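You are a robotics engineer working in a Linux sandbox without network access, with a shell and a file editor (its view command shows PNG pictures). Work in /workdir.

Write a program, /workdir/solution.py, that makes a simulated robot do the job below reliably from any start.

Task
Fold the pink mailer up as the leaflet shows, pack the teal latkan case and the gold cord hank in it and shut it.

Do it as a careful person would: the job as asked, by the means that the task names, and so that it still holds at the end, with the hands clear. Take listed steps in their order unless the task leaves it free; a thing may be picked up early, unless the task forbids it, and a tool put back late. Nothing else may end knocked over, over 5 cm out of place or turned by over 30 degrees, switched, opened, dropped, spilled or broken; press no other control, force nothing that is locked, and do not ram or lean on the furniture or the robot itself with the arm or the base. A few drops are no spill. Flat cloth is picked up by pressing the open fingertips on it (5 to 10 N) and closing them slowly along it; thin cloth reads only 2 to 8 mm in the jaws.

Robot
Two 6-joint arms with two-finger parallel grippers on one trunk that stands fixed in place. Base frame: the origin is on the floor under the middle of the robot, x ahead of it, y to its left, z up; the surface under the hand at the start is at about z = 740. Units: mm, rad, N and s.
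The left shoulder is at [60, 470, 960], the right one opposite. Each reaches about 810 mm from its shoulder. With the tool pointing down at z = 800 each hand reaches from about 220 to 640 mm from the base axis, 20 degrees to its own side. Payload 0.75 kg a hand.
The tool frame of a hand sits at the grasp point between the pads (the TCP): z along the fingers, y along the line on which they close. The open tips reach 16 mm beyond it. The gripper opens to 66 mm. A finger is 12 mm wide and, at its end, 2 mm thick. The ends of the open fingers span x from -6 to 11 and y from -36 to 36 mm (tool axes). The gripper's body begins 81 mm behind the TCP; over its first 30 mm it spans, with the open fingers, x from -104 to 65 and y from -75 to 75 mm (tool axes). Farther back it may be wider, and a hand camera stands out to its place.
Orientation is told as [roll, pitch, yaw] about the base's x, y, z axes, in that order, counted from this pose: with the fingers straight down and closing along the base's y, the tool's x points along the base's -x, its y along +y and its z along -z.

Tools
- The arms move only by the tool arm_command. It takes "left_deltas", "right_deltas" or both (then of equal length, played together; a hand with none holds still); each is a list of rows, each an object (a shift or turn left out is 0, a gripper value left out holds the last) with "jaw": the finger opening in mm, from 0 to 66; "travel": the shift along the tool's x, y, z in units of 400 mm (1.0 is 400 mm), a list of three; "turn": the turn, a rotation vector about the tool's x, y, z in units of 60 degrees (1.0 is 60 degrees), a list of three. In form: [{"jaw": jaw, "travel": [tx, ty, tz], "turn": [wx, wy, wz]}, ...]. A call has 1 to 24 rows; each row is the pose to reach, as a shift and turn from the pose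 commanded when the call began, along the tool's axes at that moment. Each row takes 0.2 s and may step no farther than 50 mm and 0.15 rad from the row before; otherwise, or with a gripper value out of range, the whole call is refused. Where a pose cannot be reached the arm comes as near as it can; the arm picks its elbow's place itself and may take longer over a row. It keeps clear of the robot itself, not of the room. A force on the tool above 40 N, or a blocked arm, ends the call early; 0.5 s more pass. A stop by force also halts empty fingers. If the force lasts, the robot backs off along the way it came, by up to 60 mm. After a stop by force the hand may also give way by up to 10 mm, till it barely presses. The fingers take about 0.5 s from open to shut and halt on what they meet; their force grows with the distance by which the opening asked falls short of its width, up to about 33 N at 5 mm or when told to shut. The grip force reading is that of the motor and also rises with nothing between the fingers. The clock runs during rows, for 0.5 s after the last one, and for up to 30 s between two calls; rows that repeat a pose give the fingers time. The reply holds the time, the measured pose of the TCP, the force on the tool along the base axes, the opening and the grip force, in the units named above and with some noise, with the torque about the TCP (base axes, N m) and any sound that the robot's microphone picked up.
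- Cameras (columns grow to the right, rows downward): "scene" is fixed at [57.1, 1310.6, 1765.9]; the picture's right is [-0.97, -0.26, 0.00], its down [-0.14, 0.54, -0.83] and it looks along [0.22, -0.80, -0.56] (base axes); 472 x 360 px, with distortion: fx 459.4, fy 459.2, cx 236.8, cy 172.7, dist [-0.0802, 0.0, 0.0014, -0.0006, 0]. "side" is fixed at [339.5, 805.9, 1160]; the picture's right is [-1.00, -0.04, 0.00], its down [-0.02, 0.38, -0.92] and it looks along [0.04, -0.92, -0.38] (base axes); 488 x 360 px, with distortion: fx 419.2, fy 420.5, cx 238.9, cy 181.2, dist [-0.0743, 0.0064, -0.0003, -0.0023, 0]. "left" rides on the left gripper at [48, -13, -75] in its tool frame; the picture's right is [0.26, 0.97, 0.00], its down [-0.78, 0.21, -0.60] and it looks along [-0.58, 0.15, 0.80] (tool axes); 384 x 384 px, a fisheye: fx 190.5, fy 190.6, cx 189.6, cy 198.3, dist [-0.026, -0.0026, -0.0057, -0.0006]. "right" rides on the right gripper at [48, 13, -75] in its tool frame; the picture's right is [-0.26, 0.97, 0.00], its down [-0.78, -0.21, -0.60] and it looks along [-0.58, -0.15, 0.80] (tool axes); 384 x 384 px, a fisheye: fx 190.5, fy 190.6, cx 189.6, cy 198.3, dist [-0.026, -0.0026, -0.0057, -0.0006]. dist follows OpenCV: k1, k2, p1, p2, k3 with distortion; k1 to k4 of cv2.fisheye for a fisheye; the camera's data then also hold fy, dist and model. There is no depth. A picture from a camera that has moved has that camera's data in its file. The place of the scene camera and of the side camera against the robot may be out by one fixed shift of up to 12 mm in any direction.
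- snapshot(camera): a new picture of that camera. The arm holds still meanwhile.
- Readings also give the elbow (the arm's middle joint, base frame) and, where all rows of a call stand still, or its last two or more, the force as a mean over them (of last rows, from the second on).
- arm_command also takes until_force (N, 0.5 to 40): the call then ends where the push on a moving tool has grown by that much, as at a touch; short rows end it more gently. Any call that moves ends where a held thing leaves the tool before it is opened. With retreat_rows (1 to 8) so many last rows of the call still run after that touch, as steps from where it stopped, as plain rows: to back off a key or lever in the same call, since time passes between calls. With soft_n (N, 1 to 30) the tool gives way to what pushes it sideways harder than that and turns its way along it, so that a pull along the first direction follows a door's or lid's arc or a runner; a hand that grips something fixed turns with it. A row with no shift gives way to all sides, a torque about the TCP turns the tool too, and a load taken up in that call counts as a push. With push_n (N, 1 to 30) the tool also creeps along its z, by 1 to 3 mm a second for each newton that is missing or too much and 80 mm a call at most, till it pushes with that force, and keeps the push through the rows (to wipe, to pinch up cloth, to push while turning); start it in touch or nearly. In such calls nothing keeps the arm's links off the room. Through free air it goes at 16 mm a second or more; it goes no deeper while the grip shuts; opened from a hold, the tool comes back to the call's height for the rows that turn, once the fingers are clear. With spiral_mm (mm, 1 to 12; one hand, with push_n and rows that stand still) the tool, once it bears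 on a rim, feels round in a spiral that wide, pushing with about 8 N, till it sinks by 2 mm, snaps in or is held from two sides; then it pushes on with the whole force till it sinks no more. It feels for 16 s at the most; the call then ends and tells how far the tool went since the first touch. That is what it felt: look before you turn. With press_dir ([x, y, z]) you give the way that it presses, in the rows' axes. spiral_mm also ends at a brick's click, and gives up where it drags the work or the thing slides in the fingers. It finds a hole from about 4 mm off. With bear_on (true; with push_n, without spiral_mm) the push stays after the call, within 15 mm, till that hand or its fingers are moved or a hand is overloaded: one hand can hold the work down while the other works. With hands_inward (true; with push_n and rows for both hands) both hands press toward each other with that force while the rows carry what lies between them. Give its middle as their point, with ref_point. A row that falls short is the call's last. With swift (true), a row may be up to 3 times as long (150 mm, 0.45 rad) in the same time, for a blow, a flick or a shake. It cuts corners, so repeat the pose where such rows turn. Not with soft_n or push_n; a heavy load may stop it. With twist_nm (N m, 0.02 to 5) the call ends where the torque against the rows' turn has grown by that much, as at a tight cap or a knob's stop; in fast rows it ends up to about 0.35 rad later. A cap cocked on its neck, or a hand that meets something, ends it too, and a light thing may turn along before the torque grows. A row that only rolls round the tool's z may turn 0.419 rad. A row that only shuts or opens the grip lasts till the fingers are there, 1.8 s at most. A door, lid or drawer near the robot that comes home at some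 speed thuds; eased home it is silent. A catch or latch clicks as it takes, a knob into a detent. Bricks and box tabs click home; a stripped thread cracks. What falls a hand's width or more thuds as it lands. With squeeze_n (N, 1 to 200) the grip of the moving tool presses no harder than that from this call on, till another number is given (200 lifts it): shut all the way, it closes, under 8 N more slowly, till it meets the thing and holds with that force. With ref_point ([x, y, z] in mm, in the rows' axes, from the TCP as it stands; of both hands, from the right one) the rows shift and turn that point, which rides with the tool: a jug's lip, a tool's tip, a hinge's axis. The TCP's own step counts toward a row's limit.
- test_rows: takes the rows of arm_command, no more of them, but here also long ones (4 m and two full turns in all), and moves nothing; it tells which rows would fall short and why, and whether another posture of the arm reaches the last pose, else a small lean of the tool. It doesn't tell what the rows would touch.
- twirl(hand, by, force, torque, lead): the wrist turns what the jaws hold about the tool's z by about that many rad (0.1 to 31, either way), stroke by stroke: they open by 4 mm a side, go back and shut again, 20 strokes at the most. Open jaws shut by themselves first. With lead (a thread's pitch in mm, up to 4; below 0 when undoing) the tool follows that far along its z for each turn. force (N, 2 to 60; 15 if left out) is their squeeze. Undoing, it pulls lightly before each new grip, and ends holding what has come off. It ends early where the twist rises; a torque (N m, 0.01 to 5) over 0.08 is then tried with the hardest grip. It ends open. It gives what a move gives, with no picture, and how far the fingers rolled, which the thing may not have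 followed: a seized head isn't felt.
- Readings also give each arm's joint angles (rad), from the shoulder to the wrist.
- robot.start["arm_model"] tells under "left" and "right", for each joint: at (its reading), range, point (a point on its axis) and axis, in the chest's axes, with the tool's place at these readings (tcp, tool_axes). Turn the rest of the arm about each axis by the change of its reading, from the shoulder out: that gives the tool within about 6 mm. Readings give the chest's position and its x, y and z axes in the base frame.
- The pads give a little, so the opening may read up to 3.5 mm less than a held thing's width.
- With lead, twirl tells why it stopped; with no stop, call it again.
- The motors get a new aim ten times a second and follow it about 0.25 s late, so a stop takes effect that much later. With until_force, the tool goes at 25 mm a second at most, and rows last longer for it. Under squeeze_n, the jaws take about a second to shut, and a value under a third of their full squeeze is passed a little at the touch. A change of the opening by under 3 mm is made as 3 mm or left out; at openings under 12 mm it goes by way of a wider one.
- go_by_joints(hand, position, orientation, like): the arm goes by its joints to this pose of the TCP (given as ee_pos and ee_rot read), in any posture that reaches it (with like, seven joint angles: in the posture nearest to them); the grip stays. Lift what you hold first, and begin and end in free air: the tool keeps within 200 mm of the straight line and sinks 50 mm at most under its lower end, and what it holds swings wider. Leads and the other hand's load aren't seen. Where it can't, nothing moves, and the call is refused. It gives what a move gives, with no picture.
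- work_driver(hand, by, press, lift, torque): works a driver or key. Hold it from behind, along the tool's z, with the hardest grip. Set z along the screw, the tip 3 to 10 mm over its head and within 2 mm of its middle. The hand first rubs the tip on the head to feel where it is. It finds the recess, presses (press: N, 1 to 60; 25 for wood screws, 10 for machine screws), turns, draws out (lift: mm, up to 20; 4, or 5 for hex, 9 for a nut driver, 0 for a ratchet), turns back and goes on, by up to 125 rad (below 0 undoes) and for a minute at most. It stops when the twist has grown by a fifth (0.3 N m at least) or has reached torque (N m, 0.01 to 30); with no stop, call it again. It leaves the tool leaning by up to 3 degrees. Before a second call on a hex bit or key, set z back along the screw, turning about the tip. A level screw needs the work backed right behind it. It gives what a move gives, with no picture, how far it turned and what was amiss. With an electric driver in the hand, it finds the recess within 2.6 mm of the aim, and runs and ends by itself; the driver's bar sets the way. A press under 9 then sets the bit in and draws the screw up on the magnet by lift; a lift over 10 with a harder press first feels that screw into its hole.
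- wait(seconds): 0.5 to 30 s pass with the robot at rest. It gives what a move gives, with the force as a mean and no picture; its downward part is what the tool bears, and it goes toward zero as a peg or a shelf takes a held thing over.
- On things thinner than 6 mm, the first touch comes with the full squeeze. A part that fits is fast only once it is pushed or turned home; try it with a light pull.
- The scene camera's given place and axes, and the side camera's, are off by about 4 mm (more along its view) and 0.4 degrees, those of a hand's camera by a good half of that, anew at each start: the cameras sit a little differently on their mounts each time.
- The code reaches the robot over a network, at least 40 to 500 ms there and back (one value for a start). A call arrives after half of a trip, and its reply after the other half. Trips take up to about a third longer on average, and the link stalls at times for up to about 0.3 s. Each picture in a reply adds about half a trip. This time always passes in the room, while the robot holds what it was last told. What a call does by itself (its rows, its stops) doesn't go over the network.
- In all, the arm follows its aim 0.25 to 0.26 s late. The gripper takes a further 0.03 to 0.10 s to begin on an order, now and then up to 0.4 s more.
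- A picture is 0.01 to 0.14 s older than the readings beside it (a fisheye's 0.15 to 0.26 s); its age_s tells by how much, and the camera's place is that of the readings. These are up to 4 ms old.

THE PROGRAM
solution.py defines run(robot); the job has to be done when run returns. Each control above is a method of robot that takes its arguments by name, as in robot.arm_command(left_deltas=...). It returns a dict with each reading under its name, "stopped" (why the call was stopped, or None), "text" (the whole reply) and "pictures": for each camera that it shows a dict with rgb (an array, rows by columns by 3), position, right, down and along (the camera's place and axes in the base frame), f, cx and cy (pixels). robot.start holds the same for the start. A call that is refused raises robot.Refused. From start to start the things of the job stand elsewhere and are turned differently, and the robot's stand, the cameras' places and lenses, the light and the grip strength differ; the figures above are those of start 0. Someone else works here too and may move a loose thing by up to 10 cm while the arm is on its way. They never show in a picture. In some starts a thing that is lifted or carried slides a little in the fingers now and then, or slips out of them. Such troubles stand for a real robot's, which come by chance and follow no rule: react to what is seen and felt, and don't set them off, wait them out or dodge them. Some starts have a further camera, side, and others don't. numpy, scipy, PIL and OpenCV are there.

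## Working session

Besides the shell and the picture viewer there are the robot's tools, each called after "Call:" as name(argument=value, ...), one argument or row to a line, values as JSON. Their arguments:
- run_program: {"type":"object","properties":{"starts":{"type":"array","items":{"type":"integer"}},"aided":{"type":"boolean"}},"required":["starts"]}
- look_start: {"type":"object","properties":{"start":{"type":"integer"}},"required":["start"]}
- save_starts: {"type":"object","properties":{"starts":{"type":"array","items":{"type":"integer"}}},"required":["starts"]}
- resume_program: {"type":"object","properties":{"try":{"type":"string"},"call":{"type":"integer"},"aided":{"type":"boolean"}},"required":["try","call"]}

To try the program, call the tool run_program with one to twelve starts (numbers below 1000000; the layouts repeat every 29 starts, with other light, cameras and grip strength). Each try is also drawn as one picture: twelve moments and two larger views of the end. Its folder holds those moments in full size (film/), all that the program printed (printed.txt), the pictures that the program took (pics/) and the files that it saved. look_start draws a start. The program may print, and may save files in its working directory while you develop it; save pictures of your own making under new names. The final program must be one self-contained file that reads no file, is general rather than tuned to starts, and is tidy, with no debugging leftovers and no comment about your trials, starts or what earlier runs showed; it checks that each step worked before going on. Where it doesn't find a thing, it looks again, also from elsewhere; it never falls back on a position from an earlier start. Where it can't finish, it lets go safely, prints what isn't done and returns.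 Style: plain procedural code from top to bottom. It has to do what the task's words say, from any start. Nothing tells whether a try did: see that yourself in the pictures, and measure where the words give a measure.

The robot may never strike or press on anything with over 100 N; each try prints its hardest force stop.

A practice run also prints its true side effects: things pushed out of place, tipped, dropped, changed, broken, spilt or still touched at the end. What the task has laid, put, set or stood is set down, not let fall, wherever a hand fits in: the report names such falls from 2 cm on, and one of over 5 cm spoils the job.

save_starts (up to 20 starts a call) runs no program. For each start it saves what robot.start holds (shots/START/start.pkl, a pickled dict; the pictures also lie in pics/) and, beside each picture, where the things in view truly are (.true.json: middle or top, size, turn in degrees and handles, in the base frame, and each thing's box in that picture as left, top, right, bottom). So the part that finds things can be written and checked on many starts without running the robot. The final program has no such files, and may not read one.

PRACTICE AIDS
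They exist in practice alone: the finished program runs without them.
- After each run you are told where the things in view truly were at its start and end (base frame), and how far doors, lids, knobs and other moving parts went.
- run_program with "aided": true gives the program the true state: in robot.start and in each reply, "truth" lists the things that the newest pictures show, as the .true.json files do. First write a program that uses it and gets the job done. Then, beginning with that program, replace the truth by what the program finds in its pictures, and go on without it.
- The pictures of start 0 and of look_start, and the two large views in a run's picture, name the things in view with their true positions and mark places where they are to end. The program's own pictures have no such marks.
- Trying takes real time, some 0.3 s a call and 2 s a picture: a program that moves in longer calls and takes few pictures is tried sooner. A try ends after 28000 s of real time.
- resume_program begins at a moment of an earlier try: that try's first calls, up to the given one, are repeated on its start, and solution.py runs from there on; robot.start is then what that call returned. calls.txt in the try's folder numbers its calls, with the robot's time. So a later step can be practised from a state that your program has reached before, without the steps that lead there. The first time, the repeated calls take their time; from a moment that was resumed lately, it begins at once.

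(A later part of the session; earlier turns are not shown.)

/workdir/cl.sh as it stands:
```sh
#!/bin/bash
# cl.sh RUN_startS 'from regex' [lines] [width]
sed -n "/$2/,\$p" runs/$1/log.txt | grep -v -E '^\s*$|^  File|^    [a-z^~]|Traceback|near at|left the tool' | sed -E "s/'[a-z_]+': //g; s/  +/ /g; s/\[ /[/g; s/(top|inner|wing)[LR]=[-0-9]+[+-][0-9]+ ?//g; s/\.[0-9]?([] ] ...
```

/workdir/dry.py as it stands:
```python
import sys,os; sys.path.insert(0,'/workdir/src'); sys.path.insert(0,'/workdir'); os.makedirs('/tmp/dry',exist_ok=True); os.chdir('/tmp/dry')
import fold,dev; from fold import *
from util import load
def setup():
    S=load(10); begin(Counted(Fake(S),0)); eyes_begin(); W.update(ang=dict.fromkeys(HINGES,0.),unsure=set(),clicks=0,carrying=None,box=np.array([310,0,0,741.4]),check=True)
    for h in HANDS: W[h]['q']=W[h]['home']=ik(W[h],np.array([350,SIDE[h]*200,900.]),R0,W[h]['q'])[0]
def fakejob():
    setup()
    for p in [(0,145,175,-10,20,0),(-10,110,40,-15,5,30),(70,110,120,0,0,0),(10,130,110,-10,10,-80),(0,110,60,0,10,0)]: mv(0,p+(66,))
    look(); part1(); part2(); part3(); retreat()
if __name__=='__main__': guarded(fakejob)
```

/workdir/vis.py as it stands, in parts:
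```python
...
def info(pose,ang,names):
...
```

```bash
cd /workdir && cp -r src src_096; python3 sm.py 096 | sed -E 's/<<TROUBLE (the [a-z ]+ is not [a-z]+)/<</g' | cut -c1-1000; for s in 9 8; do echo == $s; ./cl.sh 096_start$s "STAGE the flap" 16 150; done
```

```text
096_start2 b98 | m |RETRY1 | | d | bearL1 bearL17 bearL85 | d bearR17 bearR85 | d back46 | d front11 | {front=140} front140(-55) | d fearL88 | fearR88 | | | d innerL18 | innerR18 | {topL=118,topR=132} topL71(+13) topR74 | d outerL41 | back90 back88 t s CC outerL90 back88 | outerR78(-38) t t s CC outerR90 ERR[5.1, 0.4, 0.6] | | |  wingL93 |  wingR92 | tuck41 lid1 |RETRY1 tuck48 lid1 | tuck118 lid3 {lid=37,tuck=129} tuck129 lid36 {lid=69,tuck=127} {lid=91,tuck=88} tuck88 lid91(-8) <<DONE 686 2 2036>>
096_start8 b94 | | m |RETRY1 | d d | bearL16 bearL83 | bearR17 bearR86 | d back46 | d front11 | {front=141} front141(-55) | d fearL89 | fearR88 | | | d innerL18 | innerR18 | {topR=123} topR73(+13) topL72 | outerL43 | back90 back88 t t s CC back88 outerL90 | outerR80(-40) t t t s CC outerR90 | | |  wingL93 |  wingR93 | lid0 tuck44 |RETRY1 lid2 tuck49 | lid4 tuck121 {lid=36,tuck=131} lid36 tuck131 {front=90,lid=67} {lid=91,tuck=88} lid91 tuck88 <<DONE 510 2 1437>>
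096_start9 b97 | m |RETRY1 | | d | bearL16 bearL85 | bearR16 bearR86 | d back43 | d front10 | {front=140} front140(-54) | d fearL88 | fearR88 | | | d innerL18 | innerR19 | {topL=126} topR75 topL75(+6) | outerL42 | back91 back91 back90 t t t s CC back90 outerL90 | outerR77(-37) t t t s CC outerR90 | | |  wingL93 | {topR=85} wingR93 | lid0 tuck33 |RETRY1 lid0 tuck35 |RETRY2 lid1 tuck37 |RETRY3 lid1 tuck38 <<FAILED 526 Failed('the flap is not folded') ['part3', 'closing', 'achieve'] 1556>>
096_start11 b98 | | m |RETRY1 | d | bearL12 bearL84 | bearR16 bearR85 | d back46 | d front11 | {front=141} front141(-55) | d fearL88 | fearR87 | | | d innerL15 | innerR16 | fit0.62 {topL=126,topR=122} topR70(+11) topL69 | outerL41 | back90 back88 t t s CC back88 outerL90 | outerR79(-36) t t s CC outerR90 | | | {topL=93} wingL93 |  wingR93 | lid1 tuck41 |RETRY1 lid0 tuck51 | lid3 tuck118 {lid=37,tuck=127} lid37 tuck127 {front=90,lid=68,tuck=126} {lid=91,tuck=88} lid91 tuck88 <<DONE 517 2 1433>>
096_start12 b96 | | m |RETRY1 | d | bearL17 bearL84 | d bearR19 bearR86 | back45 | d front11 | {front=138} front138(-54) | d fearL89 | fearR88 | | | d innerL18 | innerR20 | {topL=131,topR=129} topL73 topR73 | outerL41 | back90 back90 back89 t t t t t t s CC outerL90 back89 | outerR78(-40) t t t t t t t s CC outerR90 | | |  wingL93 |  wingR92 | lid0 tuck38 |RETRY1 lid1 tuck43 |RETRY2 lid1 tuck47 | lid5 tuck121 {lid=36,tuck=129} lid36 tuck130 {front=90,lid=67,tuck=129} {front=89,lid=91,tuck=88} lid91(-8) tuck88 <<DONE 543 2 1547>>
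096_start13 b98 | m |RETRY1 | | d d | bearL18 bearL84 | bearR15 bearR83 | d back45 | d front10 | {front=138} front138(-54) | d fearL88 | fearR88 | | | d innerL18 | innerR16 | fit0.68 {topL=119,topR=133} topR74 topL70(+13) | outerL43 | back90 back90 back88 t t s CC back88 outerL90 | outerR78(-38) t t t t t t s CC outerR90 | ERR[5.3, -0.1, -0.4] | |  wingL93 |  wingR93 | lid1 tuck43 |RETRY1 lid1 tuck54 | lid2 tuck116 {lid=36,topR=93,tuck=129} lid36 tuck129 {front=90,lid=67,tuck=127} {lid=91,tuck=88} lid91(-8) tuck88(+6) <<DONE 532 2 1520>>
== 9
STAGE the flap is not folded 0
#444 rim: r tip[-30 -87 53] e[0 2 -0] F[3 3 20] j8 box(374,2,-3.4) front=89 innerR=96 lid=-1 wingL=89 wingR=93 
#447 gripped: l tip[55 49 197] e[-1 0 -4] F[-3 2 1] j2 box(374,1,-3.0) innerR=95 lid=0 
#448 bent: l tip[27 48 181] e[-2 -0 0] F[-1 -0 3] j2 r tip[-30 -88 53] e[0 1 -0] F[3 2 19] j8 box(374,1,-3.0) lid=3 tuck=70 
#449 over: l tip[32 47 175] e[1 -2 10 ] F[-3 3 7] j35 r tip[-30 -88 53] e[0 1 -0] F[3 3 18] j8 box(374,1,-3.0) lid=11 topR=86 tuck=58 
 see#461 fit 1.03 [0 -0 0] lid*=0-3 back=89+4 tuck*=33+0
STAGE the flap is not folded 1
#463 rim: r tip[-30 -89 53] e[0 0 -0] F[2 3 22] j8 box(366,-2,-4.0) back=91 innerR=94 lid=0 tuck=33 
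#466 gripped: l tip[43 50 195] e[2 1 -2 ] F[-2 2 0] j2 box(365,-2,-4.0) back=90 innerR=93 lid=-3 topR=88 tuck=35 
#467 bent: l tip[28 49 182] e[-1 0 0] F[0 -1 3] j2 r tip[-31 -89 53] e[-0 0 -0] F[2 4 19] j8 box(365,-3,-4.0) innerR=92 lid=0 tuck=73 
#468 over: l tip[32 46 176] e[1 -3 11] F[-2 3 8 ] j35 r tip[-31 -89 53] e[-0 0 -0] F[3 4 17] j8 box(365,-3,-4.0) lid=9 tuck=60 
 see#480 fit 0.90 [1 -1 1 ] lid*=0-3 back=90+4 tuck*=35+1
STAGE the flap is not folded 2
#482 rim: l tip[-28 89 54] e[2 -0 0] F[-1 3 0] j8 box(361,-6,-4.0) innerL=93 innerR=91 lid=0 topL=88 topR=89 tuck=35 
#483 shifted: l tip[-32 88 55] e[-1 -1 1] F[-3 4 2] j8 box(376,2,-0.9) 
 see#488 fit 0.99 [2 -0 -0] 
== 8
STAGE the flap is not folded 0
#445 rim: r tip[-30 -88 54] e[1 1 0] F[2 2 20] j8 box(368,2,-2.8) back=89 front=89 lid=-1 topR=92 wingL=90 wingR=93 
#448 gripped: l tip[57 49 200] e[0 -0 -1] F[0 2 4] j1 box(368,2,-3.0) lid=0 
#449 bent: l tip[28 48 182] e[-1 -0 0] F[-1 -1 3] j2 r tip[-29 -89 55 ] e[1 0 1 ] F[3 2 19] j8 box(368,2,-3.0) innerR=88 lid=2 tuck=71 
#450 over: l tip[34 48 179] e[4 -0 14] F[-3 6 10] j35 r tip[-29 -89 55 ] e[1 0 1 ] F[3 2 19] j8 box(368,2,-3.0) tuck=76 
 see#462 fit 1.01 [2 -0 0] lid*=0-2 tuck*=44-0 
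STAGE the flap is not folded 1
#464 rim: r tip[-28 -88 55] e[2 1 1] F[4 5 17] j8 box(364,4,-4.0) z744 tilt1 innerR=86 lid=0 topR=94 tuck=44 
#467 gripped: l tip[38 47 196] e[1 -1 1] F[-1 4 -0] j1 box(363,3,-3.0) z744 tilt1 
#468 bent: l tip[29 50 183] e[-0 0 1] F[-0 1 3] j1 r tip[-29 -89 55 ] e[1 -0 1 ] F[1 0 22 ] j8 box(362,2,-3.0) z742 tilt1 lid=1 topR=95 tuck=73 
#469 over: l tip[35 49 178] e[5 -1 13] F[-2 5 9] j35 r tip[-29 -89 55 ] e[1 -0 1 ] F[3 4 17] j8 box(362,2,-3.0) back=90 lid=0 tuck=85 
 see#481 fit 1.01 [1 -0 0] lid*=2-3 tuck*=49+1 
STAGE the lid is not shut 0
#483 rim: r tip[-29 -88 54] e[1 1 0] F[3 3 20] j8 box(362,2,-3.0) back=89 lid=2 tuck=49 
#485 swept: l tip[18 37 174] e[-1 2 -1] F[-5 6 3] j62 box(361,2,-3.0) lid=4 tuck=92 
#486 vee: l tip[56 36 154] e[-1 1 2] F[-2 1 3] j34 r tip[-29 -89 55] e[1 0 1] F[4 4 19] j8 box(361,2,-3.0) back=90 tuck=121 
```

```bash
cd /workdir && for s in 2 11 12 13; do ./cl.sh 096_start$s "swept" 1 130; done; ./cl.sh 096_start12 "hooked" 30 130 | grep -E "hooked|deep|toggle|stroke" | head -19; cat > vis2.py <<'E'
from vis import *
res=[]
for pose in itertools.product((-90,-50,-10),(130,170),(90,130),(-30,-15,0),(15,30,45),(0,-35,-70)):
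    r=[info(pose,{**base,'lid':l,'tuck':89},['lid']) for l in (80,86,90)]
    if r[0] is not None: res.append((min(x[0] for x in r[:2]),pose,np.ravel(r)))
res.sort(key=lambda x:-x[0])
for r in res[:5]: print(r[1],r[2])
E
python3 vis2.py
```

```text
#661 swept: l tip[18 37 174] e[-0 2 -0] F[-6 7 3] j62 box(371,7,1.0) innerR=87 lid=4 tuck=90 
#492 swept: l tip[17 38 174] e[-1 2 -1] F[-3 1 3] j61 box(382,2,0.0) lid=4 topR=94 tuck=90 
#518 swept: l tip[19 37 175] e[0 1 0] F[-5 6 3] j61 box(368,5,0.0) lid=4 tuck=89 wingR=91 
#507 swept: l tip[17 35 174] e[-2 0 -1] F[-5 6 2 ] j61 box(377,3,1.0) lid=4 tuck=91 
#304 hooked: l tip[-29 94 32] e[0 -1 0] F[2 -6 -1] j28 box(371,1,-3.0) bearR=81 fearL=89 front=84 innerL=52 outerL=88 topL=93 
#305 deep: l tip[-19 94 28] e[0 -0 2] F[-4 7 4] j33 box(373,2,-4.0) bearL=90 bearR=80 fearL=92 front=86 innerL=53 outerL=90 topL=9
#307 toggle: l tip[-18 93 27] e[0 -3 3] F[4 -5 4 ] j23 box(374,0,-3.0) bearR=81 fearL=89 innerL=64 outerL=89 
#308 toggle: l tip[-18 92 27] e[1 -2 4] F[2 -2 3 ] j21 box(374,0,-3.0) front=84 innerL=77 topL=88 
#309 toggle: l tip[-19 92 27] e[0 -2 3] F[1 -3 1] j18 box(374,0,-3.0) front=83 innerL=86 topL=81 
#310 toggle: l tip[-18 93 26] e[1 -2 2] F[3 -4 2] j17 box(374,0,-3.0) fearL=90 innerL=92 outerL=90 topL=77 
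#311 toggle: l tip[-18 92 27] e[1 -3 3] F[2 -5 3] j17 box(374,1,-3.0) fearL=89 innerL=93 outerL=89 
#312 toggle: l tip[-18 92 27] e[1 -0 3] F[-0 -2 4] j8 box(374,0,-3.0) fearL=90 innerL=110 outerL=90 topL=70 
#315 stroke: l tip[-20 96 24] e[-0 2 -2] F[-2 8 3] j8 box(374,4,-4.0) z743 tilt1 bearR=79 front=84 innerL=99 topL=81 [315: heard: 
#345 hooked: r tip[-31 -92 30] e[-1 1 -1] F[4 6 -3] j25 box(371,3,-4.0) fearR=90 innerR=49 outerR=90 topR=100 
#346 deep: r tip[-22 -92 27] e[-1 1 2 ] F[-4 -6 5] j33 box(372,4,-3.0) innerR=51 
#348 toggle: r tip[-20 -92 26] e[-0 4 2] F[2 4 6] j23 box(373,5,-3.0) fearR=89 innerL=91 innerR=64 outerR=89 topR=98 
#349 toggle: r tip[-20 -91 27 ] e[0 4 3] F[1 4 5] j22 box(373,5,-3.0) innerR=68 topR=95 
#350 toggle: r tip[-20 -91 27] e[-0 4 3] F[1 1 5] j22 box(373,5,-3.0) innerR=71 topR=92 
#351 toggle: r tip[-20 -91 27 ] e[0 3 3] F[0 0 5 ] j20 box(373,5,-3.0) fearR=90 innerR=81 outerR=90 topR=84 
#352 toggle: r tip[-20 -91 26] e[-0 4 2] F[1 2 3] j18 box(373,5,-3.0) innerR=88 topR=79 
#353 toggle: r tip[-19 -91 26] e[0 3 2] F[0 3 5] j16 box(373,5,-3.0) innerR=96 topR=74 
#354 toggle: r tip[-19 -90 26] e[0 2 3 ] F[0 2 4] j9 box(373,5,-3.0) innerR=108 topR=72 
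#357 stroke: r tip[-22 -92 28] e[-1 2 1] F[-4 -12 7] j8 box(371,3,-4.0) z745 tilt2 innerL=90 innerR=96 topL=90 topR=84 [356: heard
(-10, 130, 90, -30, 45, 0) [8.2 7.6 1.7]
(-50, 130, 90, -30, 45, 0) [7.9 7.5 2.4]
(-10, 130, 90, -15, 45, 0) [7.7 7.4 1.3]
(-10, 130, 90, -30, 45, -35) [7.4 7.1 5.3]
(-90, 130, 90, -30, 15, 0) [8.  7.1 2.3]
```

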